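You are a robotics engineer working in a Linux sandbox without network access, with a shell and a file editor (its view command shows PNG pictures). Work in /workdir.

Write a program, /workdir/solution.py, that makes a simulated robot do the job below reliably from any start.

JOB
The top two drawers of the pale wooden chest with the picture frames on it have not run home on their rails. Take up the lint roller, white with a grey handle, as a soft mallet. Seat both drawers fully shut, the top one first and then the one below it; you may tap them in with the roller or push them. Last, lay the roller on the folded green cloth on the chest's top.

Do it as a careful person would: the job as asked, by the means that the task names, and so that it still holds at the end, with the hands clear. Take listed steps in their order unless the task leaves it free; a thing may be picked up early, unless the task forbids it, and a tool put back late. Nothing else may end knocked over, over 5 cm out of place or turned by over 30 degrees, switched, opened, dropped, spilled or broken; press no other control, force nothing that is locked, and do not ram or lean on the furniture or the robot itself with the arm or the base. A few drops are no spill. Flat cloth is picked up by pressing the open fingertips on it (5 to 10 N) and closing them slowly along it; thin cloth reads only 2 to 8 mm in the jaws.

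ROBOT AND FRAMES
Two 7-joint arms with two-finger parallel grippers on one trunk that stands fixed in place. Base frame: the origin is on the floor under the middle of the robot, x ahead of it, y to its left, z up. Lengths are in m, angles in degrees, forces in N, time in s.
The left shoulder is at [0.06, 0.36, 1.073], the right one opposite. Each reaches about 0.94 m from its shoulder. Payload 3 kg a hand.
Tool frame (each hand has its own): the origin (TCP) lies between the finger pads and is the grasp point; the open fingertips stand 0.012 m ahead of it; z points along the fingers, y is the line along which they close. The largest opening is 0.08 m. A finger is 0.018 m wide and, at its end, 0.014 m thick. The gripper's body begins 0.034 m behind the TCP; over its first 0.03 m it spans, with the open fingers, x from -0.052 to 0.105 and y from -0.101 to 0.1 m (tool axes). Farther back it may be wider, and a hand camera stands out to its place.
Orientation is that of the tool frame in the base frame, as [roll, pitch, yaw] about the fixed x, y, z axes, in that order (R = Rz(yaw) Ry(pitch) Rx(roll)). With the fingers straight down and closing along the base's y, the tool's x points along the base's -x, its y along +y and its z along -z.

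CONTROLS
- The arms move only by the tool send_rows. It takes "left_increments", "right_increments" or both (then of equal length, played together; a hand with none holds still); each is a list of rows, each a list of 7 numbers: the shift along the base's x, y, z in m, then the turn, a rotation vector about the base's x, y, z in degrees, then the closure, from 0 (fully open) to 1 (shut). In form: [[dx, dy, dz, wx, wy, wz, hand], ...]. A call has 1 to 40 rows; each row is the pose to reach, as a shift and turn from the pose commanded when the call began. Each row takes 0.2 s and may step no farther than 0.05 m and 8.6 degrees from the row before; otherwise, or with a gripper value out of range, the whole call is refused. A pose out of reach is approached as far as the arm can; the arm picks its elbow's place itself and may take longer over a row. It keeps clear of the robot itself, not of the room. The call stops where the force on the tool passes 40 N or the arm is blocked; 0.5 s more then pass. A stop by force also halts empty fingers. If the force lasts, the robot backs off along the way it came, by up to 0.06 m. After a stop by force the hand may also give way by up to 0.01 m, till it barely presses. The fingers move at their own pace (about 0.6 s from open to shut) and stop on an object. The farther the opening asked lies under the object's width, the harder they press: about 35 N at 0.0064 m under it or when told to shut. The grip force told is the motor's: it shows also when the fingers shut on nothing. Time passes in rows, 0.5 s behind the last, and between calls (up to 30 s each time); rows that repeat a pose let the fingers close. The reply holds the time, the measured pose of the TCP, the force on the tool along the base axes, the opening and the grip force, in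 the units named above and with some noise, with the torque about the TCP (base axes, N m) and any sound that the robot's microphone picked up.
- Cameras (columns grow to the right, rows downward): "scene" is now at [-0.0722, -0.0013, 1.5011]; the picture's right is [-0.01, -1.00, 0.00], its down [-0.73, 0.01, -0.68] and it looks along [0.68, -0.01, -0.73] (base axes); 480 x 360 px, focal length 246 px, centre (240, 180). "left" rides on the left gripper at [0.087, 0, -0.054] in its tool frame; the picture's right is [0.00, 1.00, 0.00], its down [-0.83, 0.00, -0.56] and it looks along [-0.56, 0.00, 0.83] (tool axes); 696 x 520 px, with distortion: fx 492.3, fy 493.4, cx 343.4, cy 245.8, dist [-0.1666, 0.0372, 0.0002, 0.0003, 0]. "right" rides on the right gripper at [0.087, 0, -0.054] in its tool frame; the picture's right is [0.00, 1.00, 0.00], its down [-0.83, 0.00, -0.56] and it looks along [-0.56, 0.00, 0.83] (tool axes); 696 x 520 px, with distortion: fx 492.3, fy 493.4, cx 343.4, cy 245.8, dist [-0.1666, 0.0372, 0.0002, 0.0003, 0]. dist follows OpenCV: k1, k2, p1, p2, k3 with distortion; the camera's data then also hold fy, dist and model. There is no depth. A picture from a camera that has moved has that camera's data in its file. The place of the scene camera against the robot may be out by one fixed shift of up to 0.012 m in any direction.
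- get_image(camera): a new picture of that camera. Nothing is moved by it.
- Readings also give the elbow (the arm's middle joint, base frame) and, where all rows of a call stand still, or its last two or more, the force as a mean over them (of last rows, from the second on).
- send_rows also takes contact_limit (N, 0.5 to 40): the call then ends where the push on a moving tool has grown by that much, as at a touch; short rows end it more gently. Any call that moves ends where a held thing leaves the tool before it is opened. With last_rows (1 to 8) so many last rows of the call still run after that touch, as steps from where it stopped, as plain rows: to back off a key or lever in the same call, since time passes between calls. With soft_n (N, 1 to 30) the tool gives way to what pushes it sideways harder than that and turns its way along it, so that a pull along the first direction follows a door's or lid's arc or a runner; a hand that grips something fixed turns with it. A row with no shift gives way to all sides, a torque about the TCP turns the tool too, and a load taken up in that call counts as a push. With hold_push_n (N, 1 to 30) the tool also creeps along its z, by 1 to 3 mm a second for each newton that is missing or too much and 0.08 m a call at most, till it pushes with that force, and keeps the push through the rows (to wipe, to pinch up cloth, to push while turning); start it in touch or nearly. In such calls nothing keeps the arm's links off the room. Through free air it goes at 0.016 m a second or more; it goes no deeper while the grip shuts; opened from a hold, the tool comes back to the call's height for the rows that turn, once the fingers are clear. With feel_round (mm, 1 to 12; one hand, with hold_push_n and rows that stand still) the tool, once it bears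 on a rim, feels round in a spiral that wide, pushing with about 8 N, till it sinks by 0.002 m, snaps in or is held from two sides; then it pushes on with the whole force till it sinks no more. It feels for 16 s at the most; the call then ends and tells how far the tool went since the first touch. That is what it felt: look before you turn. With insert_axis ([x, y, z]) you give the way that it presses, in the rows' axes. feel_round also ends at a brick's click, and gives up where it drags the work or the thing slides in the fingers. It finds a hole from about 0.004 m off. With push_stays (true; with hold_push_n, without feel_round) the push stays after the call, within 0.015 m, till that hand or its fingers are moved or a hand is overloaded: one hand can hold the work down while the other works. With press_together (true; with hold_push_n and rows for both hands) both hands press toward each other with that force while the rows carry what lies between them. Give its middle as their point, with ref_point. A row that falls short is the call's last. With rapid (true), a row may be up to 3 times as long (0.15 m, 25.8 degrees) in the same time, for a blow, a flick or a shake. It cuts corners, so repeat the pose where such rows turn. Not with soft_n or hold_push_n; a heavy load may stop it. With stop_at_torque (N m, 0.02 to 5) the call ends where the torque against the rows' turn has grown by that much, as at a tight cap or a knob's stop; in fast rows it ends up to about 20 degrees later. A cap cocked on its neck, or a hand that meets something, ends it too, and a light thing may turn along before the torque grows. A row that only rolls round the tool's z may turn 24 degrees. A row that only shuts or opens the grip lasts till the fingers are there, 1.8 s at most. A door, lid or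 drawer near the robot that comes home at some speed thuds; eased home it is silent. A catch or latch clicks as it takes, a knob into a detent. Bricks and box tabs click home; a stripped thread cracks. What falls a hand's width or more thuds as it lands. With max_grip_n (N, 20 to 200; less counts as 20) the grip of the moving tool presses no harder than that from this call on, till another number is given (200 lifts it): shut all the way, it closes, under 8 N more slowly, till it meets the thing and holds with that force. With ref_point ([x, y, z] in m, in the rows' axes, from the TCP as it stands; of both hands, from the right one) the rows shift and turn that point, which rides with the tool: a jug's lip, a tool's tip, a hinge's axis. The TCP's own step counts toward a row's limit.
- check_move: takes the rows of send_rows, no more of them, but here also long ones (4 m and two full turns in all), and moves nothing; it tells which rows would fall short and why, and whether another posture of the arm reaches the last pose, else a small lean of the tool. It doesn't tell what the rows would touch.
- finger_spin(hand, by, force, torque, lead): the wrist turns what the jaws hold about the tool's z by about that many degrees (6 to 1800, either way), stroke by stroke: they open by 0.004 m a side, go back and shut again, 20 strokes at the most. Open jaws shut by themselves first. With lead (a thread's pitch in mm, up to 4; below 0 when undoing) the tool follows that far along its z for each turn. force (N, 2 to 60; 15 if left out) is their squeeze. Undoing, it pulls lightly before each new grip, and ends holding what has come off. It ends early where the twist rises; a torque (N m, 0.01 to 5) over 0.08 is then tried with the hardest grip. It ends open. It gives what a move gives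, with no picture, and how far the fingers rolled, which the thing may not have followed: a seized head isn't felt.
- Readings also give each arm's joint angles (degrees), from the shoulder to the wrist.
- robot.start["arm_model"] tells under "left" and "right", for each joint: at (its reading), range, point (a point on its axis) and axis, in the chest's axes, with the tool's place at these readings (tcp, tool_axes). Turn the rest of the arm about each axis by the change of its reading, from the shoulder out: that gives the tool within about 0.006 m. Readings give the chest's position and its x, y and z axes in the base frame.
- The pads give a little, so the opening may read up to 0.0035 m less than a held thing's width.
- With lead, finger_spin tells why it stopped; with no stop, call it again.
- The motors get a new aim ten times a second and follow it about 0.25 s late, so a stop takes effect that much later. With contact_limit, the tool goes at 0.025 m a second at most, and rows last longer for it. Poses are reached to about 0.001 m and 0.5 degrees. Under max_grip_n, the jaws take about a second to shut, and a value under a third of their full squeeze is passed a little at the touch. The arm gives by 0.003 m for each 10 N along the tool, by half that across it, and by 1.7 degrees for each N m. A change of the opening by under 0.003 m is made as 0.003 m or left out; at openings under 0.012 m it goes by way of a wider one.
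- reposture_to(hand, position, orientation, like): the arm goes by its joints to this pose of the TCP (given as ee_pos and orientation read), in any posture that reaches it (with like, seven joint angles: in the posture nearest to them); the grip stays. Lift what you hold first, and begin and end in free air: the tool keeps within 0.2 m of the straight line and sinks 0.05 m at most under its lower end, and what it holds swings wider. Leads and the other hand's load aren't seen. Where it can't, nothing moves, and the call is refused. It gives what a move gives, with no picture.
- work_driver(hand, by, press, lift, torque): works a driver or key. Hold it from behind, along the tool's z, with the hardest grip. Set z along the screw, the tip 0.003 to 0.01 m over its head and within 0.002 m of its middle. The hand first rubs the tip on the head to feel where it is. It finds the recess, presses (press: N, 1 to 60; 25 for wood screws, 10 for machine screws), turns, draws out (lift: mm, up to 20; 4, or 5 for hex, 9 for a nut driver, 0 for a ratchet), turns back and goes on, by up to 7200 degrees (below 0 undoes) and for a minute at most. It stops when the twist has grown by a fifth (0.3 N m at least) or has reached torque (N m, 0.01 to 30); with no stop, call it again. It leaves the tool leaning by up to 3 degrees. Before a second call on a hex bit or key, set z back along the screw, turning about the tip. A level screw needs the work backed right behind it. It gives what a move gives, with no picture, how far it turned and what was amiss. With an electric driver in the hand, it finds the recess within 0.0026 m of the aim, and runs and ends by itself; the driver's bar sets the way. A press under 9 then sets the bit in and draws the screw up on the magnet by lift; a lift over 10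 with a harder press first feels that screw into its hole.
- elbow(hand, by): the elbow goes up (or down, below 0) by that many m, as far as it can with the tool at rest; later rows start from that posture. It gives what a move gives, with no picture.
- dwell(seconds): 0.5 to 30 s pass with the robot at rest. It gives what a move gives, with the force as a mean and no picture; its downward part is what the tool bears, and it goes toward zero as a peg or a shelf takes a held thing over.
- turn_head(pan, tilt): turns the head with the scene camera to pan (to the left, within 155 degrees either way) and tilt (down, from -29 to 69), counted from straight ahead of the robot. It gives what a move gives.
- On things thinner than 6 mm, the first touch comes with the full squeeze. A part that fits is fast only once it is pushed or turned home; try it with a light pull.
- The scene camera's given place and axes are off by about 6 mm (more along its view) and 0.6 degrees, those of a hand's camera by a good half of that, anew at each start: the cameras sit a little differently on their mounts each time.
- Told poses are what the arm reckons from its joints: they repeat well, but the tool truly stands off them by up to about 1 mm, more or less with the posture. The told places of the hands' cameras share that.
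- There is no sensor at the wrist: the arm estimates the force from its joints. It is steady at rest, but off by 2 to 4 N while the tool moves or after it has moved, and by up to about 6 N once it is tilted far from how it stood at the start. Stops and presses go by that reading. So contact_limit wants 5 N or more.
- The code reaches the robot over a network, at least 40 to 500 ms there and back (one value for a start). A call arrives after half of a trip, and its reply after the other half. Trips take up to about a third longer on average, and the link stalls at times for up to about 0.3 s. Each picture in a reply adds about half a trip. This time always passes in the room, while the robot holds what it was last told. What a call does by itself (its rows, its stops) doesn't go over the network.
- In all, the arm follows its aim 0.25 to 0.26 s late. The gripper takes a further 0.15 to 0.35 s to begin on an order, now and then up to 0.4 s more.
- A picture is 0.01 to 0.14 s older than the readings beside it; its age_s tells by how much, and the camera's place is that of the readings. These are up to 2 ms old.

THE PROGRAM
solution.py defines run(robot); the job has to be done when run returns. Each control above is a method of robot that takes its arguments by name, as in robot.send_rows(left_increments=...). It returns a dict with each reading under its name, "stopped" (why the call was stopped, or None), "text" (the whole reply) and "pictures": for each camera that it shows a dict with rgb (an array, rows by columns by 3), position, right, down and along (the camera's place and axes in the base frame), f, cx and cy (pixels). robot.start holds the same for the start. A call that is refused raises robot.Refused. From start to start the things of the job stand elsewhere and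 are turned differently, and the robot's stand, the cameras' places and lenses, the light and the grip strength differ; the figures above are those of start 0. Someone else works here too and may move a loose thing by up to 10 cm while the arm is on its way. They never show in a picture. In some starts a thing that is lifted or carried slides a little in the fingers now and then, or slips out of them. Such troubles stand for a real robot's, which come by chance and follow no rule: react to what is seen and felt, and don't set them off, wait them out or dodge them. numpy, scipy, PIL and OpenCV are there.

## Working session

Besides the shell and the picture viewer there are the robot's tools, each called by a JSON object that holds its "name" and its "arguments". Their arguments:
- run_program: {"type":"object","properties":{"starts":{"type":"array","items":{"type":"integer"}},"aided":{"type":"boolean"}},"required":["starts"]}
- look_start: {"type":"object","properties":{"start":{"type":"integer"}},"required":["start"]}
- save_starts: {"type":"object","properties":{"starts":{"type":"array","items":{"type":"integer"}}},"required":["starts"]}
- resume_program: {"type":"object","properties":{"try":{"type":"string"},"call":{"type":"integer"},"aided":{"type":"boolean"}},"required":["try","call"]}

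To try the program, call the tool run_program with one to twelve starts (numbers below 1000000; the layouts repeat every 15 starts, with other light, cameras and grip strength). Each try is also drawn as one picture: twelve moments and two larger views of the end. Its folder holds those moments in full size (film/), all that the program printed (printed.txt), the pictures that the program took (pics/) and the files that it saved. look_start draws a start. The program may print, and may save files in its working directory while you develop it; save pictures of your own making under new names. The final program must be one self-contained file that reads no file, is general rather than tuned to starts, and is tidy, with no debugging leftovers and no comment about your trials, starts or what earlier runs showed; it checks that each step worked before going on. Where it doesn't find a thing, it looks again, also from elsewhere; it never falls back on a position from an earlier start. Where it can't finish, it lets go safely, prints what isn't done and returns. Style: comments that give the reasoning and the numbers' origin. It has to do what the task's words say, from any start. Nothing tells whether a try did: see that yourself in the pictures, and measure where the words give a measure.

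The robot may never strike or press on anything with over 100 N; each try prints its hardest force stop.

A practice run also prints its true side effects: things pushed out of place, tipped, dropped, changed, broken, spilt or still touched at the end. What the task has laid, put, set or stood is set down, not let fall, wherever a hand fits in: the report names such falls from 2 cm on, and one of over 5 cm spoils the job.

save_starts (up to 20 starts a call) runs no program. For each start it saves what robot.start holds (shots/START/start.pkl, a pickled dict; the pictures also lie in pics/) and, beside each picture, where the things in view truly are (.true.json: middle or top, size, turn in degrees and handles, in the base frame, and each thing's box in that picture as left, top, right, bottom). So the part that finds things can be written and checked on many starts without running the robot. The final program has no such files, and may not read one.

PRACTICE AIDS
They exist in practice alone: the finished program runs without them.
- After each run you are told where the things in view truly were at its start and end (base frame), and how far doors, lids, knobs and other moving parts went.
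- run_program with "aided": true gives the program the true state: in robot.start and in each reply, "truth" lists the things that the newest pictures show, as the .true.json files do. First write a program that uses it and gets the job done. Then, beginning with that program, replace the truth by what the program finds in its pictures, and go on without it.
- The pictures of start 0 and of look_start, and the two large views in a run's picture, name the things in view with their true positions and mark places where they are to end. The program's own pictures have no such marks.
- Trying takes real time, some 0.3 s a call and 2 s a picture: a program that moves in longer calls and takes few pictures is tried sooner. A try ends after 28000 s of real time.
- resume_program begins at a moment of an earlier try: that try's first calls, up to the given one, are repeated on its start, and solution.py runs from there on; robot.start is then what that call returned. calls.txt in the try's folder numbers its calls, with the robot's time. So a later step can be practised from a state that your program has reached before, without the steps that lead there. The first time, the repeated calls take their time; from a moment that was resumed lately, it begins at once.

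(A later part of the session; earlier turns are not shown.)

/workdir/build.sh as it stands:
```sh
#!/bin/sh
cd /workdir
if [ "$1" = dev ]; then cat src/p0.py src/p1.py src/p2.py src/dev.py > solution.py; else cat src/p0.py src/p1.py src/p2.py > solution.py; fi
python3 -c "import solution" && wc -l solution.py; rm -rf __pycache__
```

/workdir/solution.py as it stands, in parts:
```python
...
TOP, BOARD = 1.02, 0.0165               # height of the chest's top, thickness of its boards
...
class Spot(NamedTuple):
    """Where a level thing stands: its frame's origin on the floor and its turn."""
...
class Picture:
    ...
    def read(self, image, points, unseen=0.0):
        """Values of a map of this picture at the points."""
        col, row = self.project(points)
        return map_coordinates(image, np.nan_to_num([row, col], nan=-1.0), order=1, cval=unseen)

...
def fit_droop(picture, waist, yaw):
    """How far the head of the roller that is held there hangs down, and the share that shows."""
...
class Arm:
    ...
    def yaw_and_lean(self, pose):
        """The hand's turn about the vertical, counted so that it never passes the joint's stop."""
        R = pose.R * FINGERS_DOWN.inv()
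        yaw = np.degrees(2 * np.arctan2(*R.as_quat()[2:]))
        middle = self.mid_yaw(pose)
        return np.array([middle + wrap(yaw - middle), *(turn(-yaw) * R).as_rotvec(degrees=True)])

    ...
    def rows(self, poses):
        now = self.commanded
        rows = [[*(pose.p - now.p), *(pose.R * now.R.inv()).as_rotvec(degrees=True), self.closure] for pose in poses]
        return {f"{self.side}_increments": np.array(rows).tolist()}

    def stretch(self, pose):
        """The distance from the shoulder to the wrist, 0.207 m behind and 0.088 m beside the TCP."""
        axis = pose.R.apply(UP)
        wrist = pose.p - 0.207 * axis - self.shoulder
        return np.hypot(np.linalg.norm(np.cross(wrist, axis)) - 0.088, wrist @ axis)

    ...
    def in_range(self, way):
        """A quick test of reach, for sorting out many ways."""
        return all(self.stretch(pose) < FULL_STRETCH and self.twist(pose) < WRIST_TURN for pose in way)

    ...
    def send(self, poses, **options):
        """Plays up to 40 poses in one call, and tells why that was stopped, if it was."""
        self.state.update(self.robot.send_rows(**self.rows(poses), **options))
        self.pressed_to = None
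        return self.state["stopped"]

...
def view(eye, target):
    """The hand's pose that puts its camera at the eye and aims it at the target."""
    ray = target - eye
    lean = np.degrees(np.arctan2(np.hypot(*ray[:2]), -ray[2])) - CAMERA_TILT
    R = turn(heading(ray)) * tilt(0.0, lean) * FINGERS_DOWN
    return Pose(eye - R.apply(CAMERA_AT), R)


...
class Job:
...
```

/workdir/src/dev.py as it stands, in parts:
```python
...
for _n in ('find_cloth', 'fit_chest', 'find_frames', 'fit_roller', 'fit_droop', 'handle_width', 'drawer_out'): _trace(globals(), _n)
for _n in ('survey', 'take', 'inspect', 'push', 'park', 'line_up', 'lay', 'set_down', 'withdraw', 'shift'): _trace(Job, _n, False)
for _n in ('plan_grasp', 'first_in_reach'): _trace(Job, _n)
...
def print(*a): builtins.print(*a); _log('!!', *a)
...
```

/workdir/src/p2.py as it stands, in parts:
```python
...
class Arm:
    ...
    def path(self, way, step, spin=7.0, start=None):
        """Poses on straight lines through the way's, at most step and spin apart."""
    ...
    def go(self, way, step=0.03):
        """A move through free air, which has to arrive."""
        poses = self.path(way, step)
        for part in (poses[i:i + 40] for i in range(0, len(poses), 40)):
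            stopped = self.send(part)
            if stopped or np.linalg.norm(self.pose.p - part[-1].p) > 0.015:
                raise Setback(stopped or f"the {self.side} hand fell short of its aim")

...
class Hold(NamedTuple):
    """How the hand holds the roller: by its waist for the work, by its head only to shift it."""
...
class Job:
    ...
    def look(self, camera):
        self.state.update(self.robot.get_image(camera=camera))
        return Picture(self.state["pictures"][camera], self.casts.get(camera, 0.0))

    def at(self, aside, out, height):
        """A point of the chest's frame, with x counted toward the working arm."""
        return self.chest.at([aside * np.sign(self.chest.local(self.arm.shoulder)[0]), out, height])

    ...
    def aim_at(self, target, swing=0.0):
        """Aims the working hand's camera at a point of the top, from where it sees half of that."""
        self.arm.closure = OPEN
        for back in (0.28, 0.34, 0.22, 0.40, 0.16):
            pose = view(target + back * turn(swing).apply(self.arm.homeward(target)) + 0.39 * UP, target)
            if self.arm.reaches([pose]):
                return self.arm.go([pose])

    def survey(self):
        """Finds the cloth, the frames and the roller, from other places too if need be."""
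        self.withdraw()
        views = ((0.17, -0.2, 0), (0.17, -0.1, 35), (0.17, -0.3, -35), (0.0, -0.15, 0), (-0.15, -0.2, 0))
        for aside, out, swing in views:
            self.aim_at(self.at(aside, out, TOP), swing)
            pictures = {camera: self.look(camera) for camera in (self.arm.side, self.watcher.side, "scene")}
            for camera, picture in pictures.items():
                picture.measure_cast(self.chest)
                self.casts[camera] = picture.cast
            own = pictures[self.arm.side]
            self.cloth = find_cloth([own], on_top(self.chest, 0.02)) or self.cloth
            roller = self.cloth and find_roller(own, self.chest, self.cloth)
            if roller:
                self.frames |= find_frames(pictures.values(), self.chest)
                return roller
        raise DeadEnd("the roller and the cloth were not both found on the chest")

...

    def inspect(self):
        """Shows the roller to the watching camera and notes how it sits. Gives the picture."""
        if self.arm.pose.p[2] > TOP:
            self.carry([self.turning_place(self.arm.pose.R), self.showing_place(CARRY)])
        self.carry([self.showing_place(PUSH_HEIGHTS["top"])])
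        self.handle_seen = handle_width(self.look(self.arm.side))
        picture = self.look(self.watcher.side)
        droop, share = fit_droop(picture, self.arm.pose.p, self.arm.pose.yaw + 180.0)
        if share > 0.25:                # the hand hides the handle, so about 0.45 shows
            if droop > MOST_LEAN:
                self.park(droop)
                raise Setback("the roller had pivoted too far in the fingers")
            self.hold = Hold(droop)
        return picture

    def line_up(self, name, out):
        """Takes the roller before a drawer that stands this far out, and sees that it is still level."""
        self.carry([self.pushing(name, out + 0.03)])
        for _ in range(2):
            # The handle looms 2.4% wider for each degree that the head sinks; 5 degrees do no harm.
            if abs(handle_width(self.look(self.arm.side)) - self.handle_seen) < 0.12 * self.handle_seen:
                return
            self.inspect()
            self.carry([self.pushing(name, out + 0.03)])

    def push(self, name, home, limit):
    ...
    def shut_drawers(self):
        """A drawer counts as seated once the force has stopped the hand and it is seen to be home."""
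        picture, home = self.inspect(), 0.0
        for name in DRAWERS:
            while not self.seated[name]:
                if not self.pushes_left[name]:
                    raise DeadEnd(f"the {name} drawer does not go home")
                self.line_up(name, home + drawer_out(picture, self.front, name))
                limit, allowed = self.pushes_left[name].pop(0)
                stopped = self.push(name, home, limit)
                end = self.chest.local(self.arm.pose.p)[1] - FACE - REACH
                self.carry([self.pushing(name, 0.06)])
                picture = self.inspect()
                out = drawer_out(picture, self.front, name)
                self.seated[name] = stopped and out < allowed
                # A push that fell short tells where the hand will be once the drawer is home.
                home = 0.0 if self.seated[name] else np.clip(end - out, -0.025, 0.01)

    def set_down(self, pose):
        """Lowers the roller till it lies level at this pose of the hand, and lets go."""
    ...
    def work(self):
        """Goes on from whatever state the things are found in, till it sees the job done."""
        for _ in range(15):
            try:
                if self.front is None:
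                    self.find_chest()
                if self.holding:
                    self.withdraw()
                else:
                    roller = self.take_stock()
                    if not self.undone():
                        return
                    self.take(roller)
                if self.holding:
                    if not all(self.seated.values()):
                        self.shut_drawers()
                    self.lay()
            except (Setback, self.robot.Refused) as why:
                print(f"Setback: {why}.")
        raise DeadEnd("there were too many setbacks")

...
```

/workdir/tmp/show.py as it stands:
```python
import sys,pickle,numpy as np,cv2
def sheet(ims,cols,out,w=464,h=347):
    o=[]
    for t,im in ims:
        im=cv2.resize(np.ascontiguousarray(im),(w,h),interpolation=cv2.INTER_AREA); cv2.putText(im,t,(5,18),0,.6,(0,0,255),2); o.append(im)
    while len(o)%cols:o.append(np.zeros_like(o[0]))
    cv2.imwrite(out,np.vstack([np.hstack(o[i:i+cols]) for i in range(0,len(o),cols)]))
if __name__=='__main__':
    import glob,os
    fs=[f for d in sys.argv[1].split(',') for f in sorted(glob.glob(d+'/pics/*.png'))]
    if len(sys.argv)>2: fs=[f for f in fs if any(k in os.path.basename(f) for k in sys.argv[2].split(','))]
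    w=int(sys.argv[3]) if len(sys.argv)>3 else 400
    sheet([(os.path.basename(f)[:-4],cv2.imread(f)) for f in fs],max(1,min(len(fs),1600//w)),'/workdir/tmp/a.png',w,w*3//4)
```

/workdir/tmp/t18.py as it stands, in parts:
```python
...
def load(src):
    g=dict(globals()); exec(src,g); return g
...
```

View /workdir/tmp/a.png

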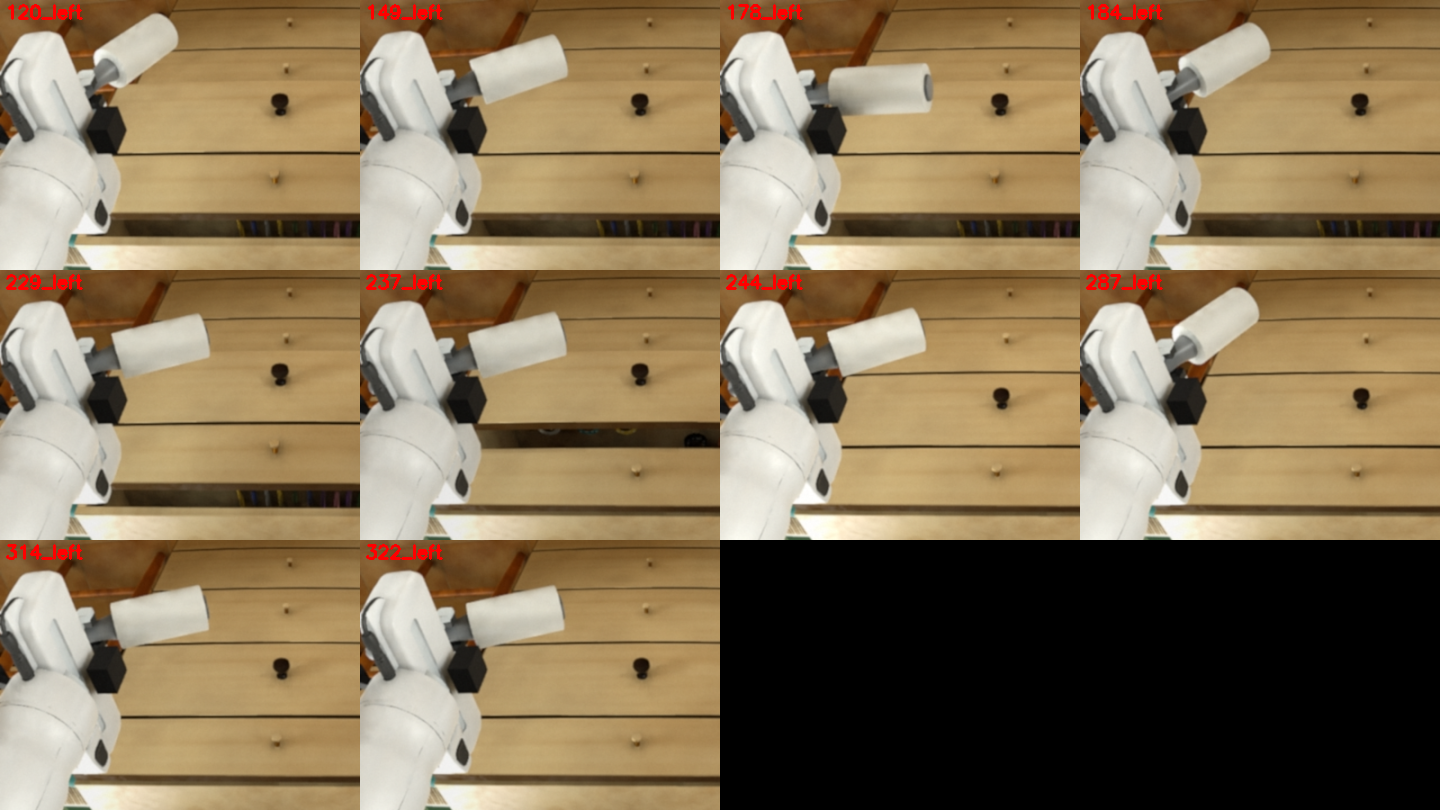

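```bash
cd /workdir/tmp && grep -v "layings\|pic " ../runs/028_start338/log.txt | sed -n '34,56p' | cut -c1-170; cat > t38.py <<'E'
import glob,os,cv2,sys
from show import sheet
ims=[]
for d in sys.argv[1:]:
    fs=sorted(glob.glob(d+'/pics/*.png')); n=[os.path.basename(f)[:-4] for f in fs]
    ks=[i-2 for i in range(3,len(n)) if n[i].endswith('scene')]
    ims+=[(d[-3:]+' '+n[i],cv2.imread(fs[i])) for i in ks[:4]]
sheet(ims,4,'/workdir/tmp/a.png',340,255)
E
python3 t38.py ../runs/030_start428 ../runs/030_start458
```

```text
     r t43.5 n6  p [0.6644, -0.1496, 1.0489] e [0, 0, -1] F [0.1, 0.5, 1.1] gap 0.0511 q7 -16.4 rot 0 elb [0.23, -0.32, 1.35] 
> shift
   first_in_reach -> [P([0.665, -0.15, 1.08],-142), P([0.665, -0.15, 1.08],-142), P([0.665, -0.15, 1.08],20), P([0.721, -0.114, 1.08],20)] 0.0s
     r t51.1 n33  p [0.7222, -0.1147, 1.0803] e [1, 0, 0] F [-0.6, -0.5, -0.9] gap 0.0511 q7 -172.0 rot 0 elb [0.29, -0.32, 1.3] 
     r t55.3 n18 12.0 p [0.7219, -0.1143, 1.049] e [0, 0, 3] F [0.0, 0.4, 6.2] gap 0.0511 q7 -172.1 rot 1 elb [0.29, -0.32, 1.3] 
     r t57.1 n6  p [0.7209, -0.1142, 1.0488] e [-1, 0, 0] F [0.3, 0.0, -0.3] gap 0.08 q7 -172.5 rot 1 elb [0.29, -0.32, 1.3] 
> survey
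> withdraw
     r t60.2 n12  p [0.6271, -0.1495, 1.2406] e [0, 0, 1] F [1.5, 1.0, -2.2] gap 0.08 q7 -177.2 rot 0 elb [0.19, -0.33, 1.37] 
   find_cloth -> None 0.1s
   fit_roller -> [P([0.664, -0.136, 1.046],20), 0.7540] 0.1s
     r t66.3 n21  p [0.6026, -0.2649, 1.3578] e [0, 1, -1] F [0.3, 1.1, -0.8] gap 0.08 q7 -45.1 rot 1 elb [0.17, -0.35, 1.38] 
   find_cloth -> S(0.796,-0.258,29.2) 0.1s
   fit_roller -> [P([0.667, -0.133, 1.046],20), 0.7310] 0.1s
   find_frames -> {blue:S(0.881,-0.064,266.9), pink:S(1.016,0.119,273.8)} 1.2s
> take
   plan_grasp -> [(0, -0.023, 0), 0] 2.6s
     r t74.3 n11  p [0.645, -0.1407, 1.1364] e [0, 0, 1] F [0.3, 0.0, -0.2] gap 0.052 q7 3.4 rot 0 elb [0.2, -0.33, 1.36] 
   fit_roller -> [P([0.672, -0.132, 1.046],20), 0.7310] 0.1s
     r t80.0 n24 8.0 p [0.6509, -0.1399, 1.0451] e [0, 0, 0] F [0.5, -0.2, 1.8] gap 0.052 q7 4.5 rot 0 elb [0.22, -0.33, 1.35] 
   fit_roller -> [P([0.67, -0.133, 1.046],20), 0.4635] 0.2s
     r t82.2 n6  p [0.6506, -0.1396, 1.044] e [0, 0, -1] F [-0.3, -0.4, 1.3] gap 0.0234 q7 4.5 rot 0 elb [0.22, -0.33, 1.35] 
     r t84.8 n10  p [0.6511, -0.1402, 1.1357] e [0, 0, 0] F [0.0, -0.2, -2.6] gap 0.0234 q7 3.5 rot 0 elb [0.21, -0.33, 1.36] 
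```

View /workdir/tmp/a.png

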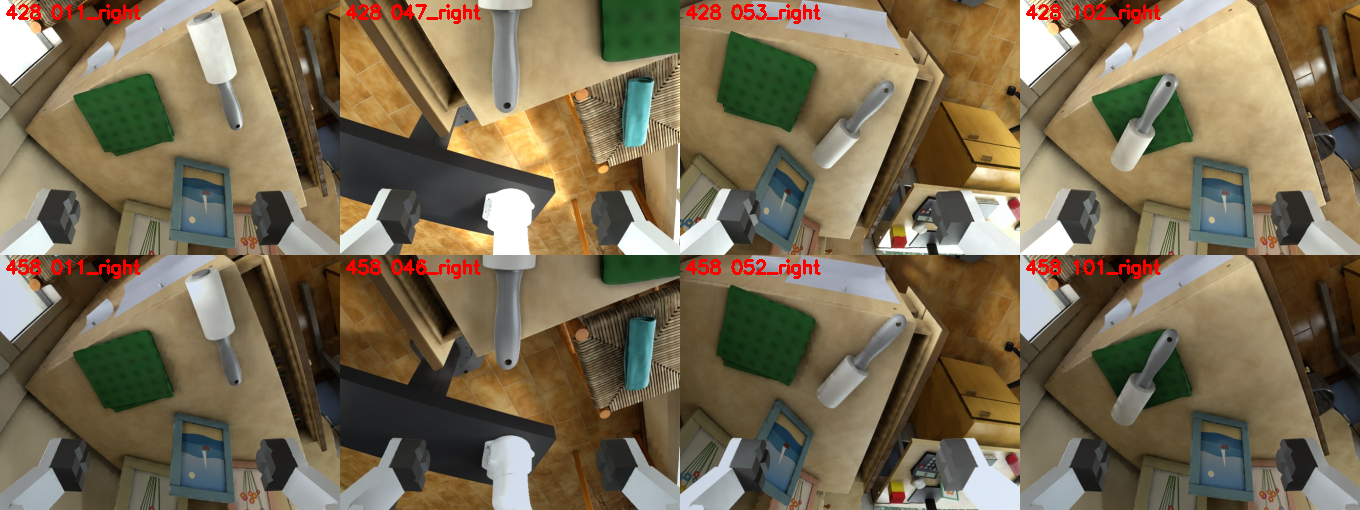

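```bash
cd /workdir && sed -n 12,44p runs/030_start428/calls.txt | awk '{printf "%s:%s ", $1, $4}'; echo; cat tmp/harness.py | head -30
```

```text
12:get_image 13:check_move 14:check_move 15:check_move 16:check_move 17:check_move 18:check_move 19:check_move 20:check_move 21:check_move 22:check_move 23:check_move 24:check_move 25:check_move 26:check_move 27:send_rows 28:get_image 29:send_rows 30:get_image 31:send_rows 32:check_move 33:send_rows 34:send_rows 35:send_rows 36:check_move 37:send_rows 38:check_move 39:check_move 40:check_move 41:get_image 42:get_image 43:get_image 44:check_move 
import re,sys
L=open(f'/workdir/runs/{sys.argv[1]}/log.txt').read()
ch=re.findall(r'fit_chest -> \[\S+ S(\(.*?\))',L)[-1]; cl=re.findall(r'find_cloth -> S(\(.*?\))',L)[1]
fr=', '.join(f'"{a}": Spot{b}' for a,b in re.findall(r'(\w+):S(\(.*?\))',re.findall(r'find_frames.*',L)[0]))
open('/workdir/solution.py','a').write(f'''
_init = Job.__init__
def _i(self, robot):
    robot.start.setdefault("arm_model", pickle.load(open("/workdir/shots/8/start.pkl","rb"))["arm_model"]) if "arm_model" not in robot.start else None
    _init(self, robot); self.watcher, self.arm = self.arms; self.arm.closure = SHUT
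    self.chest, self.cloth, self.frames, self.hold = Spot{ch}, Spot{cl}, {{{fr}}}, Hold(0, 0)
    self.front = sighted(self.look("left"), self.chest)
Job.__init__ = _i
''')
```

```bash
cd /workdir && ./build.sh && cat >> solution.py <<'E'

def run(robot):
    import pickle
    if "arm_model" not in robot.start:
        robot.start["arm_model"] = pickle.load(open("/workdir/shots/8/start.pkl", "rb"))["arm_model"]
    J = Job(robot); J.watcher, J.arm = J.arms
    J.chest = Spot(0.741, 0.106, 45.0)
    import json
    d = json.load(open("/workdir/runs/030_start428/pics/011_right.json"))
    eye = np.array(d["position"]); along = np.array(d["along"])
    target = eye + along * (TOP - eye[2]) / along[2]
    pose = view(eye, target)
    print("now", J.arm.yaw_and_lean(J.arm.pose).round(), J.state["right_joint angles"], "to", J.arm.yaw_and_lean(pose).round(), J.arm.in_range([pose]), round(J.arm.stretch(pose), 3))
    for step, spin in ((0.4, 60.0), (0.4, 20.0), (0.05, 7.0)):
        P = J.arm.path([pose], step, spin)
        print(len(P), robot.check_move(**J.arm.rows(P[:40]))["text"][:450])
    print(J.arm.send(J.arm.path([pose], 0.03)[:40]), (J.arm.pose.p - pose.p).round(3), J.state["right_joint angles"])
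E
```

```text
1108 solution.py
```

{"name": "resume_program", "arguments": {"try": "030_start428", "call": 37}}

```text
start 428: the program ran to its end; ended at 57 s after 4 calls; force stops 0; side effects: none; picture: runs/031_start428/film.png
truly, at the start (base frame, m): lint roller middle [0.66, -0.112, 1.046], turned -143.0 degrees; top chest drawer middle [0.833, 0.018, 0.944], slid to 0.05 (shut 0.0, open 0.36); fourth chest drawer middle [0.829, 0.023, 0.784], slid to 0.05 (shut 0.0, open 0.36); folded cleaning cloth middle [0.8, -0.255, 1.03], turned 123.0 degrees
truly, at the end (base frame, m): lint roller middle [0.701, -0.105, 1.046], turned 21.0 degrees; top chest drawer middle [0.833, 0.018, 0.944], slid to 0.05 (shut 0.0, open 0.36); fourth chest drawer middle [0.829, 0.023, 0.784], slid to 0.05 (shut 0.0, open 0.36); folded cleaning cloth middle [0.8, -0.255, 1.03], turned 123.0 degrees; photo frame middle [0.919, -0.068, 1.109], turned -93.0 degrees
truly, parts that move: top chest drawer slides from 0 (shut) to 360 (open) mm: 50 at the start, 50 to 50 on the way, 50 at the end; fourth chest drawer slides from 0 (shut) to 360 (open) mm: 50 at the start, 50 to 50 on the way, 50 at the end; window handle turns from 0 (shut) to 90 (open) degrees: 0 at the start, 0 to 0 on the way, 0 at the end
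now [201.  -0.   0.   0.] [8.9, 18.6, 16.6, 69.7, -5.2, 92.4, -176.1] to [14.  0. -2.  0.] True 0.671
4 right hand would fall short: row 4 (row 4: joint 7 at its end (1 is at the shoulder); short by 0.016 m and 116.0 degrees; another posture of the arm reaches the last pose)
10 right hand would fall short: row 10 (row 10: joint 7 at its end (1 is at the shoulder); short by 0.006 m and 117.0 degrees; another posture of the arm reaches the last pose)
27 right hand would fall short: row 27 (row 27: joint 7 at its end (1 is at the shoulder); short by 0.002 m and 116.0 degrees; another posture of the arm reaches the last pose)
None [ 0.001 -0.     0.002] [12.6, 5.5, 2.1, 68.4, -0.5, 103.9, 0.9]
```

```bash
cd /workdir && python3 - <<'E'
s=open('src/p2.py').read()
def rep(a,b):
    global s
    assert s.count(a)==1,(s.count(a),a)
    s=s.replace(a,b)
rep('''        """Aims the working hand's camera at a point of the top, from where it sees half of that."""
''','''        """Aims the working hand's camera at a point of the top, taking in half of that. Tells if it could."""
''')
rep('''                return self.arm.go([pose])

    def survey''','''                self.arm.go([pose])
                return True
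        return False

    def survey''')
rep('''            self.aim_at(self.at(aside, out, TOP), swing)
''','''            if not self.aim_at(self.at(aside, out, TOP), swing):
                continue
''')
rep('''    def inspect(self):
        """Shows the roller to the watching camera and notes how it sits. Gives the picture."""
''','''    def show(self):
        """Shows the roller, clear of the drawers, to the watching camera. Gives that picture."""
''')
rep('''        picture = self.look(self.watcher.side)
        droop, share = fit_droop(''','''        return self.look(self.watcher.side)

    def check_droop(self, picture):
        """Notes how the shown roller sits, or parks it where the hand's lean cannot make up for that."""
        droop, share = fit_droop(''')
rep('''            self.hold = Hold(droop)
        return picture
''','''            self.hold = Hold(droop)
''')
rep('''                return
            self.inspect()
''','''                return
            self.check_droop(self.show())
''')
rep('''        picture, home = self.inspect(), 0.0
''','''        picture, home = self.show(), 0.0
        self.check_droop(picture)
''')
rep('''                picture = self.inspect()
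''','''                picture = self.show()
''')
rep('''else np.clip(end - out, -0.025, 0.01)
''','''else np.clip(end - out, -0.025, 0.01)
                self.check_droop(picture)
''')
rep('''        for _ in range(15):
''','''        for _ in range(30):             # every slip costs a round, and a slippery grip brings many
''')
rep('''                    if not all(self.seated.values()):
                        self.shut_drawers()
''','''                    self.shut_drawers()
''')
open('src/p2.py','w').write(s)
d=open('src/dev.py').read().replace("'inspect'","'show'"); open('src/dev.py','w').write(d)
E
./build.sh; grep -n inspect solution.py; awk 'length>120{print FNR": "length}' solution.py; diff tmp/solution_029.py solution.py | grep -c '^[<>]'; sed -n '/    def show(self)/,/    def set_down/p' solution.py | grep -v '^$' | head -24
```

```text
1114 solution.py
32
    def show(self):
        """Shows the roller, clear of the drawers, to the watching camera. Gives that picture."""
        if self.arm.pose.p[2] > TOP:
            self.carry([self.turning_place(self.arm.pose.R), self.showing_place(CARRY)])
        self.carry([self.showing_place(PUSH_HEIGHTS["top"])])
        self.handle_seen = handle_width(self.look(self.arm.side))
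        return self.look(self.watcher.side)
    def check_droop(self, picture):
        """Notes how the shown roller sits, or parks it where the hand's lean cannot make up for that."""
        droop, share = fit_droop(picture, self.arm.pose.p, self.arm.pose.yaw + 180.0)
        if share > 0.25:                # the hand hides the handle, so about 0.45 shows
            if droop > MOST_LEAN:
                self.park(droop)
                raise Setback("the roller had pivoted too far in the fingers")
            self.hold = Hold(droop)
    def line_up(self, name, out):
        """Takes the roller before a drawer that stands this far out, and sees that it is still level."""
        self.carry([self.pushing(name, out + 0.03)])
        for _ in range(2):
            # The handle looms 2.4% wider for each degree that the head sinks; 5 degrees do no harm.
            if abs(handle_width(self.look(self.arm.side)) - self.handle_seen) < 0.12 * self.handle_seen:
                return
            self.check_droop(self.show())
            self.carry([self.pushing(name, out + 0.03)])
```

{"name": "run_program", "arguments": {"starts": [510,511,512,513,514,515,516,517,518,521,523,524]}}

```text
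start 510: the program ran to its end; ended at 167 s after 89 calls; force stops 0; side effects: none; picture: runs/032_start510/film.png
truly, at the start (base frame, m): lint roller middle [0.585, -0.008, 1.046], turned 42.0 degrees; top chest drawer middle [0.762, 0.089, 0.944], slid to 0.05 (shut 0.0, open 0.36); fourth chest drawer middle [0.758, 0.093, 0.784], slid to 0.05 (shut 0.0, open 0.36); folded cleaning cloth middle [0.749, -0.223, 1.03], turned -168.0 degrees; photo frame middle [0.793, 0.023, 1.109], turned -93.0 degrees; colouring pencil middle [0.688, 0.098, 0.931], turned -135.0 degrees; colouring pencil middle [0.675, 0.08, 0.931], turned -136.0 degrees; colouring pencil middle [0.709, 0.111, 0.931], turned -135.0 degrees; colouring pencil middle [0.732, 0.152, 0.931], turned -136.0 degrees; colouring pencil middle [0.728, 0.121, 0.931], turned -134.0 degrees; colouring pencil middle [0.753, 0.165, 0.931], turned -134.0 degrees
truly, at the end (base frame, m): lint roller middle [0.73, -0.234, 1.066], turned 60.0 degrees; top chest drawer middle [0.798, 0.054, 0.944], slid to -0.0 (shut 0.0, open 0.36); fourth chest drawer middle [0.793, 0.058, 0.784], slid to -0.0 (shut 0.0, open 0.36); folded cleaning cloth middle [0.749, -0.223, 1.03], turned -168.0 degrees; window handle middle [0.71, -0.47, 1.5], turned to 0.0 degrees (shut 0.0, open 90.0); photo frame middle [0.793, 0.023, 1.109], turned -93.0 degrees
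truly, parts that move: top chest drawer slides from 0 (shut) to 360 (open) mm: 50 at the start, -0 to 50 on the way, -0 at the end; fourth chest drawer slides from 0 (shut) to 360 (open) mm: 50 at the start, -0 to 50 on the way, -0 at the end; window handle turns from 0 (shut) to 90 (open) degrees: 0 at the start, 0 to 0 on the way, 0 at the end; third chest drawer slides from 0 (shut) to 360 (open) mm: 0 at the start, 0 to 0 on the way, 0 at the end
Setback: the roller is not where it was seen.
Setback: the roller had pivoted too far in the fingers.
Both drawers are shut and the roller lies on the cloth.

start 511: the program ran to its end; ended at 94 s after 52 calls; force stops 0; side effects: none; picture: runs/032_start511/film.png
truly, at the start (base frame, m): lint roller middle [0.658, -0.008, 1.046], turned 45.0 degrees; top chest drawer middle [0.833, 0.089, 0.944], slid to 0.05 (shut 0.0, open 0.36); fourth chest drawer middle [0.829, 0.093, 0.784], slid to 0.05 (shut 0.0, open 0.36); folded cleaning cloth middle [0.745, -0.138, 1.03], turned -30.0 degrees; photo frame middle [0.861, 0.061, 1.109], turned -93.0 degrees; window handle middle [0.781, -0.47, 1.5], turned to 0.0 degrees (shut 0.0, open 90.0)
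truly, at the end (base frame, m): lint roller middle [0.728, -0.142, 1.066], turned 15.0 degrees; top chest drawer middle [0.868, 0.054, 0.944], slid to -0.0 (shut 0.0, open 0.36); fourth chest drawer middle [0.864, 0.058, 0.784], slid to -0.0 (shut 0.0, open 0.36); folded cleaning cloth middle [0.745, -0.138, 1.03], turned -30.0 degrees; window handle middle [0.781, -0.47, 1.5], turned to 0.0 degrees (shut 0.0, open 90.0); photo frame middle [0.861, 0.061, 1.109], turned -93.0 degrees
truly, parts that move: top chest drawer slides from 0 (shut) to 360 (open) mm: 50 at the start, -0 to 50 on the way, -0 at the end; fourth chest drawer slides from 0 (shut) to 360 (open) mm: 50 at the start, -0 to 50 on the way, -0 at the end; window handle turns from 0 (shut) to 90 (open) degrees: 0 at the start, 0 to 0 on the way, 0 at the end; third chest drawer slides from 0 (shut) to 360 (open) mm: 0 at the start, 0 to 0 on the way, 0 at the end
Both drawers are shut and the roller lies on the cloth.

start 512: the program ran to its end; ended at 68 s after 42 calls; force stops 0; side effects: lint roller on the floor; picture: runs/032_start512/film.png
truly, at the start (base frame, m): lint roller middle [0.622, -0.196, 1.046], turned 153.0 degrees; top chest drawer middle [0.762, 0.018, 0.944], slid to 0.05 (shut 0.0, open 0.36); fourth chest drawer middle [0.758, 0.023, 0.784], slid to 0.05 (shut 0.0, open 0.36); folded cleaning cloth middle [0.837, -0.337, 1.03], turned 64.0 degrees; photo frame middle [0.838, -0.058, 1.109], turned -93.0 degrees; colouring pencil middle [0.732, 0.082, 0.931], turned -136.0 degrees; colouring pencil middle [0.753, 0.094, 0.931], turned -134.0 degrees; colouring pencil middle [0.828, 0.172, 0.931], turned -136.0 degrees; colouring pencil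 middle [0.839, 0.19, 0.931], turned -136.0 degrees; colouring pencil middle [0.803, 0.137, 0.931], turned -134.0 degrees; colouring pencil middle [0.817, 0.153, 0.931], turned -136.0 degrees; colouring pencil middle [0.779, 0.1, 0.931], turned -134.0 degrees; photo frame middle [0.972, 0.132, 1.109], turned -83.0 degrees; colouring pencil middle [0.868, 0.221, 0.931], turned -134.0 degrees; colouring pencil middle [0.859, 0.197, 0.931], turned -136.0 degrees; colouring pencil middle [0.801, 0.111, 0.931], turned -134.0 degrees
truly, at the end (base frame, m): lint roller middle [0.497, -0.243, 0.108], turned 25.0 degrees; top chest drawer middle [0.762, 0.018, 0.944], slid to 0.05 (shut 0.0, open 0.36); fourth chest drawer middle [0.758, 0.023, 0.784], slid to 0.05 (shut 0.0, open 0.36); folded cleaning cloth middle [0.837, -0.337, 1.03], turned 64.0 degrees; photo frame middle [0.838, -0.058, 1.109], turned -93.0 degrees
truly, parts that move: top chest drawer slides from 0 (shut) to 360 (open) mm: 50 at the start, 50 to 50 on the way, 50 at the end; fourth chest drawer slides from 0 (shut) to 360 (open) mm: 50 at the start, 50 to 50 on the way, 50 at the end; window handle turns from 0 (shut) to 90 (open) degrees: 0 at the start, 0 to 0 on the way, 0 at the end
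Setback: stopped in row 8 (right hand): the held thing left the tool; the commanded pose is now the measured one.
Stopped, because the roller and the cloth were not both found on the chest. Not done: shutting the top drawer, shutting the second drawer, laying the roller on the cloth.

start 513: the program ran to its end; ended at 102 s after 51 calls; force stops 0; side effects: none; picture: runs/032_start513/film.png
truly, at the start (base frame, m): lint roller middle [0.576, 0.004, 1.046], turned 45.0 degrees; top chest drawer middle [0.762, 0.089, 0.944], slid to 0.05 (shut 0.0, open 0.36); fourth chest drawer middle [0.758, 0.093, 0.784], slid to 0.05 (shut 0.0, open 0.36); folded cleaning cloth middle [0.785, -0.205, 1.03], turned -24.0 degrees; photo frame middle [0.778, 0.073, 1.109], turned -93.0 degrees; photo frame middle [0.912, 0.263, 1.109], turned -83.0 degrees; window handle middle [0.71, -0.47, 1.5], turned to 0.0 degrees (shut 0.0, open 90.0); colouring pencil middle [0.732, 0.152, 0.931], turned -136.0 degrees; colouring pencil middle [0.688, 0.098, 0.931], turned -135.0 degrees; colouring pencil middle [0.709, 0.111, 0.931], turned -135.0 degrees; colouring pencil middle [0.753, 0.165, 0.931], turned -134.0 degrees; colouring pencil middle [0.675, 0.08, 0.931], turned -136.0 degrees; colouring pencil middle [0.728, 0.121, 0.931], turned -134.0 degrees; pinned note middle [0.696, -0.288, 0.867], its own corners [[0.643, -0.271, 0.86], [0.717, -0.325, 0.823], [0.739, -0.324, 0.891], [0.67, -0.255, 0.912]], 39% lying open; colouring pencil middle [0.779, 0.171, 0.931], turned -134.0 degrees; colouring pencil middle [0.803, 0.208, 0.931], turned -134.0 degrees
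truly, at the end (base frame, m): lint roller middle [0.772, -0.21, 1.066], turned 29.0 degrees; top chest drawer middle [0.798, 0.054, 0.944], slid to -0.0 (shut 0.0, open 0.36); fourth chest drawer middle [0.793, 0.058, 0.784], slid to -0.0 (shut 0.0, open 0.36); folded cleaning cloth middle [0.785, -0.205, 1.03], turned -24.0 degrees; window handle middle [0.71, -0.47, 1.5], turned to 0.0 degrees (shut 0.0, open 90.0); photo frame middle [0.778, 0.073, 1.109], turned -93.0 degrees
truly, parts that move: top chest drawer slides from 0 (shut) to 360 (open) mm: 50 at the start, -0 to 50 on the way, -0 at the end; fourth chest drawer slides from 0 (shut) to 360 (open) mm: 50 at the start, -0 to 50 on the way, -0 at the end; window handle turns from 0 (shut) to 90 (open) degrees: 0 at the start, 0 to 0 on the way, 0 at the end; third chest drawer slides from 0 (shut) to 360 (open) mm: 0 at the start, 0 to 0 on the way, 0 at the end
Both drawers are shut and the roller lies on the cloth.

start 514: the program ran to its end; ended at 106 s after 51 calls; force stops 0; side effects: none; picture: runs/032_start514/film.png
truly, at the start (base frame, m): lint roller middle [0.623, -0.04, 1.046], turned -9.0 degrees; top chest drawer middle [0.762, 0.089, 0.944], slid to 0.05 (shut 0.0, open 0.36); fourth chest drawer middle [0.758, 0.093, 0.784], slid to 0.05 (shut 0.0, open 0.36); folded cleaning cloth middle [0.849, -0.235, 1.03], turned -121.0 degrees; photo frame middle [0.779, 0.072, 1.109], turned -93.0 degrees; window handle middle [0.71, -0.47, 1.5], turned to 0.0 degrees (shut 0.0, open 90.0); colouring pencil middle [0.688, 0.098, 0.931], turned -135.0 degrees; colouring pencil middle [0.675, 0.08, 0.931], turned -136.0 degrees; colouring pencil middle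 [0.709, 0.111, 0.931], turned -135.0 degrees; colouring pencil middle [0.732, 0.152, 0.931], turned -136.0 degrees; colouring pencil middle [0.728, 0.121, 0.931], turned -134.0 degrees
truly, at the end (base frame, m): lint roller middle [0.82, -0.227, 1.066], turned 15.0 degrees; top chest drawer middle [0.798, 0.054, 0.944], slid to -0.0 (shut 0.0, open 0.36); fourth chest drawer middle [0.793, 0.058, 0.784], slid to -0.0 (shut 0.0, open 0.36); folded cleaning cloth middle [0.849, -0.235, 1.03], turned -121.0 degrees; window handle middle [0.71, -0.47, 1.5], turned to 0.0 degrees (shut 0.0, open 90.0); photo frame middle [0.779, 0.072, 1.109], turned -93.0 degrees
truly, parts that move: top chest drawer slides from 0 (shut) to 360 (open) mm: 50 at the start, -0 to 50 on the way, -0 at the end; fourth chest drawer slides from 0 (shut) to 360 (open) mm: 50 at the start, -0 to 50 on the way, -0 at the end; window handle turns from 0 (shut) to 90 (open) degrees: 0 at the start, 0 to 0 on the way, 0 at the end; third chest drawer slides from 0 (shut) to 360 (open) mm: 0 at the start, 0 to 0 on the way, 0 at the end
Both drawers are shut and the roller lies on the cloth.

start 515: the program ran to its end; ended at 95 s after 51 calls; force stops 0; side effects: none; picture: runs/032_start515/film.png
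truly, at the start (base frame, m): lint roller middle [0.571, 0.008, 1.046], turned 45.0 degrees; top chest drawer middle [0.762, 0.089, 0.944], slid to 0.05 (shut 0.0, open 0.36); fourth chest drawer middle [0.758, 0.093, 0.784], slid to 0.05 (shut 0.0, open 0.36); folded cleaning cloth middle [0.81, -0.211, 1.03], turned -138.0 degrees; photo frame middle [0.774, 0.077, 1.109], turned -93.0 degrees; colouring pencil middle [0.688, 0.098, 0.931], turned -135.0 degrees; colouring pencil middle [0.675, 0.08, 0.931], turned -136.0 degrees; colouring pencil middle [0.732, 0.152, 0.931], turned -136.0 degrees; colouring pencil middle [0.709, 0.111, 0.931], turned -135.0 degrees; photo frame middle [0.908, 0.267, 1.109], turned -83.0 degrees; colouring pencil middle [0.728, 0.121, 0.931], turned -134.0 degrees; colouring pencil middle [0.753, 0.165, 0.931], turned -134.0 degrees; colouring pencil middle [0.779, 0.171, 0.931], turned -134.0 degrees
truly, at the end (base frame, m): lint roller middle [0.792, -0.213, 1.066], turned 0.0 degrees; top chest drawer middle [0.798, 0.054, 0.944], slid to -0.0 (shut 0.0, open 0.36); fourth chest drawer middle [0.793, 0.058, 0.784], slid to -0.0 (shut 0.0, open 0.36); folded cleaning cloth middle [0.81, -0.211, 1.03], turned -138.0 degrees; photo frame middle [0.774, 0.077, 1.109], turned -93.0 degrees
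truly, parts that move: top chest drawer slides from 0 (shut) to 360 (open) mm: 50 at the start, -0 to 50 on the way, -0 at the end; fourth chest drawer slides from 0 (shut) to 360 (open) mm: 50 at the start, -0 to 50 on the way, -0 at the end; third chest drawer slides from 0 (shut) to 360 (open) mm: 0 at the start, 0 to 0 on the way, 0 at the end
Both drawers are shut and the roller lies on the cloth.

start 516: the program ran to its end; ended at 175 s after 99 calls; force stops 0; side effects: none; picture: runs/032_start516/film.png
truly, at the start (base frame, m): lint roller middle [0.667, -0.052, 1.046], turned -100.0 degrees; top chest drawer middle [0.833, 0.089, 0.944], slid to 0.05 (shut 0.0, open 0.36); fourth chest drawer middle [0.829, 0.093, 0.784], slid to 0.05 (shut 0.0, open 0.36); folded cleaning cloth middle [0.87, -0.233, 1.03], turned -147.0 degrees; window handle middle [0.781, -0.47, 1.5], turned to 0.0 degrees (shut 0.0, open 90.0)
truly, at the end (base frame, m): lint roller middle [0.851, -0.232, 1.066], turned 0.0 degrees; top chest drawer middle [0.868, 0.054, 0.944], slid to -0.0 (shut 0.0, open 0.36); fourth chest drawer middle [0.864, 0.058, 0.784], slid to -0.0 (shut 0.0, open 0.36); folded cleaning cloth middle [0.87, -0.233, 1.03], turned -147.0 degrees; photo frame middle [0.907, 0.015, 1.109], turned -93.0 degrees
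truly, parts that move: top chest drawer slides from 0 (shut) to 360 (open) mm: 50 at the start, -0 to 50 on the way, -0 at the end; fourth chest drawer slides from 0 (shut) to 360 (open) mm: 50 at the start, -0 to 50 on the way, -0 at the end; window handle turns from 0 (shut) to 90 (open) degrees: 0 at the start, 0 to 0 on the way, 0 at the end; third chest drawer slides from 0 (shut) to 360 (open) mm: 0 at the start, 0 to 0 on the way, 0 at the end
Setback: the roller is not where it was seen.
Setback: stopped in row 5 (right hand): the held thing left the tool; the commanded pose is now the measured one.
Both drawers are shut and the roller lies on the cloth.

start 517: the program ran to its end; ended at 145 s after 69 calls; force stops 0; side effects: none; picture: runs/032_start517/film.png
truly, at the start (base frame, m): lint roller middle [0.705, -0.073, 1.046], turned -149.0 degrees; top chest drawer middle [0.833, 0.089, 0.944], slid to 0.05 (shut 0.0, open 0.36); fourth chest drawer middle [0.829, 0.093, 0.784], slid to 0.05 (shut 0.0, open 0.36); folded cleaning cloth middle [0.882, -0.178, 1.03], turned -8.0 degrees; photo frame middle [0.844, 0.077, 1.109], turned -93.0 degrees
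truly, at the end (base frame, m): lint roller middle [0.868, -0.175, 1.066], turned 0.0 degrees; top chest drawer middle [0.868, 0.054, 0.944], slid to -0.0 (shut 0.0, open 0.36); fourth chest drawer middle [0.864, 0.058, 0.784], slid to -0.0 (shut 0.0, open 0.36); folded cleaning cloth middle [0.882, -0.178, 1.03], turned -8.0 degrees; photo frame middle [0.844, 0.077, 1.109], turned -93.0 degrees
truly, parts that move: top chest drawer slides from 0 (shut) to 360 (open) mm: 50 at the start, -0 to 50 on the way, -0 at the end; fourth chest drawer slides from 0 (shut) to 360 (open) mm: 50 at the start, -0 to 50 on the way, -0 at the end; third chest drawer slides from 0 (shut) to 360 (open) mm: 0 at the start, 0 to 0 on the way, 0 at the end
Both drawers are shut and the roller lies on the cloth.

start 518: the program ran to its end; ended at 138 s after 83 calls; force stops 0; side effects: none; picture: runs/032_start518/film.png
truly, at the start (base frame, m): lint roller middle [0.66, -0.112, 1.046], turned -143.0 degrees; top chest drawer middle [0.833, 0.019, 0.944], slid to 0.05 (shut 0.0, open 0.36); fourth chest drawer middle [0.829, 0.023, 0.784], slid to 0.05 (shut 0.0, open 0.36); folded cleaning cloth middle [0.8, -0.255, 1.03], turned 123.0 degrees; photo frame middle [0.919, -0.068, 1.109], turned -93.0 degrees
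truly, at the end (base frame, m): lint roller middle [0.782, -0.255, 1.066], turned -15.0 degrees; top chest drawer middle [0.868, -0.017, 0.944], slid to -0.0 (shut 0.0, open 0.36); fourth chest drawer middle [0.864, -0.012, 0.784], slid to -0.0 (shut 0.0, open 0.36); folded cleaning cloth middle [0.8, -0.255, 1.03], turned 123.0 degrees; photo frame middle [0.919, -0.068, 1.109], turned -93.0 degrees
truly, parts that move: top chest drawer slides from 0 (shut) to 360 (open) mm: 50 at the start, -0 to 50 on the way, -0 at the end; fourth chest drawer slides from 0 (shut) to 360 (open) mm: 50 at the start, -0 to 50 on the way, -0 at the end; third chest drawer slides from 0 (shut) to 360 (open) mm: 0 at the start, 0 to 0 on the way, 0 at the end
Both drawers are shut and the roller lies on the cloth.

start 521: the program ran to its end; ended at 50 s after 42 calls; force stops 0; side effects: none; picture: runs/032_start521/film.png
truly, at the start (base frame, m): lint roller middle [0.657, -0.063, 1.046], turned 56.0 degrees; top chest drawer middle [0.762, 0.018, 0.944], slid to 0.05 (shut 0.0, open 0.36); fourth chest drawer middle [0.758, 0.023, 0.784], slid to 0.05 (shut 0.0, open 0.36); folded cleaning cloth middle [0.78, -0.257, 1.03], turned -45.0 degrees; photo frame middle [0.848, -0.067, 1.109], turned -93.0 degrees; colouring pencil middle [0.732, 0.082, 0.931], turned -136.0 degrees; colouring pencil middle [0.753, 0.094, 0.931], turned -134.0 degrees; colouring pencil middle [0.803, 0.137, 0.931], turned -134.0 degrees; colouring pencil middle [0.817, 0.153, 0.931], turned -136.0 degrees; colouring pencil middle [0.828, 0.172, 0.931], turned -136.0 degrees; colouring pencil middle [0.779, 0.1, 0.931], turned -134.0 degrees; colouring pencil middle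 [0.839, 0.19, 0.931], turned -136.0 degrees; colouring pencil middle [0.709, 0.04, 0.931], turned -135.0 degrees; colouring pencil middle [0.688, 0.028, 0.931], turned -135.0 degrees; colouring pencil middle [0.728, 0.05, 0.931], turned -134.0 degrees
truly, at the end (base frame, m): lint roller middle [0.558, -0.006, 1.004], turned 45.0 degrees; top chest drawer middle [0.762, 0.018, 0.944], slid to 0.0501 (shut 0.0, open 0.36); fourth chest drawer middle [0.758, 0.023, 0.784], slid to 0.05 (shut 0.0, open 0.36); folded cleaning cloth middle [0.78, -0.257, 1.03], turned -45.0 degrees; photo frame middle [0.848, -0.067, 1.109], turned -93.0 degrees
truly, parts that move: top chest drawer slides from 0 (shut) to 360 (open) mm: 50 at the start, 50 to 50.1 on the way, 50.1 at the end; fourth chest drawer slides from 0 (shut) to 360 (open) mm: 50 at the start, 50 to 50 on the way, 50 at the end; window handle turns from 0 (shut) to 90 (open) degrees: 0 at the start, 0 to 0 on the way, 0 at the end
Setback: stopped in row 10 (right hand): the held thing left the tool; the commanded pose is now the measured one.
Stopped, because the roller and the cloth were not both found on the chest. Not done: shutting the top drawer, shutting the second drawer, laying the roller on the cloth.

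start 523: the program ran to its end; ended at 147 s after 65 calls; force stops 0; side effects: none; picture: runs/032_start523/film.png
truly, at the start (base frame, m): lint roller middle [0.42, -0.564, 1.046], turned 95.0 degrees; top chest drawer middle [0.652, -0.526, 0.944], slid to 0.05 (shut 0.0, open 0.36); fourth chest drawer middle [0.652, -0.52, 0.784], slid to 0.05 (shut 0.0, open 0.36); folded cleaning cloth middle [0.448, -0.822, 1.03], turned 43.0 degrees; photo frame middle [0.62, -0.594, 1.109], turned -138.0 degrees; colouring pencil middle [0.584, -0.471, 0.931], turned 179.0 degrees; colouring pencil middle [0.606, -0.467, 0.931], turned -180.0 degrees; colouring pencil middle [0.63, -0.473, 0.931], turned 180.0 degrees; colouring pencil middle [0.65, -0.479, 0.931], turned -179.0 degrees; colouring pencil middle [0.676, -0.46, 0.931], turned 179.0 degrees; photo frame middle [0.721, -0.784, 1.141], turned -142.0 degrees; photo frame middle [0.849, -0.555, 1.109], turned -128.0 degrees; colouring pencil middle [0.699, -0.466, 0.931], turned -179.0 degrees
truly, at the end (base frame, m): lint roller middle [0.427, -0.791, 1.066], turned -46.0 degrees; top chest drawer middle [0.652, -0.576, 0.944], slid to -0.0 (shut 0.0, open 0.36); fourth chest drawer middle [0.652, -0.57, 0.784], slid to -0.0 (shut 0.0, open 0.36); folded cleaning cloth middle [0.448, -0.822, 1.03], turned 43.0 degrees; photo frame middle [0.62, -0.594, 1.109], turned -138.0 degrees
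truly, parts that move: top chest drawer slides from 0 (shut) to 360 (open) mm: 50 at the start, -0 to 50 on the way, -0 at the end; fourth chest drawer slides from 0 (shut) to 360 (open) mm: 50 at the start, -0 to 50 on the way, -0 at the end; third chest drawer slides from 0 (shut) to 360 (open) mm: 0 at the start, 0 to 0 on the way, 0 at the end
Setback: the hand met something on its way down to the roller.
Both drawers are shut and the roller lies on the cloth.

start 524: the program ran to its end; ended at 99 s after 51 calls; force stops 0; side effects: none; picture: runs/032_start524/film.png
truly, at the start (base frame, m): lint roller middle [0.63, -0.1, 1.046], turned -167.0 degrees; top chest drawer middle [0.798, 0.054, 0.944], slid to 0.05 (shut 0.0, open 0.36); fourth chest drawer middle [0.793, 0.058, 0.784], slid to 0.05 (shut 0.0, open 0.36); folded cleaning cloth middle [0.849, -0.298, 1.03], turned -91.0 degrees; colouring pencil middle [0.768, 0.117, 0.931], turned -136.0 degrees; colouring pencil middle [0.789, 0.13, 0.931], turned -134.0 degrees; colouring pencil middle [0.723, 0.063, 0.931], turned -135.0 degrees; colouring pencil middle [0.745, 0.075, 0.931], turned -135.0 degrees; colouring pencil middle [0.763, 0.086, 0.931], turned -134.0 degrees; photo frame middle [0.88, -0.029, 1.109], turned -93.0 degrees; colouring pencil middle [0.814, 0.136, 0.931], turned -134.0 degrees
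truly, at the end (base frame, m): lint roller middle [0.825, -0.302, 1.066], turned 15.0 degrees; top chest drawer middle [0.833, 0.018, 0.944], slid to -0.0 (shut 0.0, open 0.36); fourth chest drawer middle [0.829, 0.023, 0.784], slid to -0.0 (shut 0.0, open 0.36); folded cleaning cloth middle [0.849, -0.298, 1.03], turned -91.0 degrees; photo frame middle [0.88, -0.029, 1.109], turned -93.0 degrees
truly, parts that move: top chest drawer slides from 0 (shut) to 360 (open) mm: 50 at the start, -0 to 50 on the way, -0 at the end; fourth chest drawer slides from 0 (shut) to 360 (open) mm: 50 at the start, -0 to 50 on the way, -0 at the end; third chest drawer slides from 0 (shut) to 360 (open) mm: 0 at the start, 0 to 0 on the way, 0 at the end
Both drawers are shut and the roller lies on the cloth.
```

```bash
cd /workdir && cp solution.py tmp/solution_032.py && cp src/p2.py tmp/p2_032.py; for s in 512 521; do sed -n 13,24p runs/032_start$s/calls.txt | awk '{printf "%s:%s@%s ", $1, $4, $2}'; echo; done; cat > solution.py <<'E'
def show(r):
    print(r["time"], r["right_ee_pos"], r["right_finger_gap"], r["right_force"],
          [(t["centre"], t["yaw"], t["tilt"]) for t in r.get("truth", []) if t["name"] == "lint roller"])
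def run(robot):
    show(robot.start)
    show(robot.get_image(camera="left")); show(robot.get_image(camera="scene"))
    robot.dwell(seconds=3)
    show(robot.get_image(camera="left")); show(robot.get_image(camera="scene"))
E
```

```text
13:check_move@21.7 14:send_rows@27.6 15:get_image@28.0 16:send_rows@34.0 17:get_image@34.3 18:send_rows@36.7 19:send_rows@39.0 20:send_rows@41.5 21:check_move@41.8 22:send_rows@44.5 23:check_move@44.9 24:send_rows@49.7 
13:check_move@17.4 14:send_rows@20.3 15:get_image@20.4 16:send_rows@26.1 17:get_image@26.2 18:send_rows@28.2 19:send_rows@30.8 20:send_rows@33.2 21:check_move@33.4 22:send_rows@35.8 23:check_move@36.0 24:send_rows@37.8 
```

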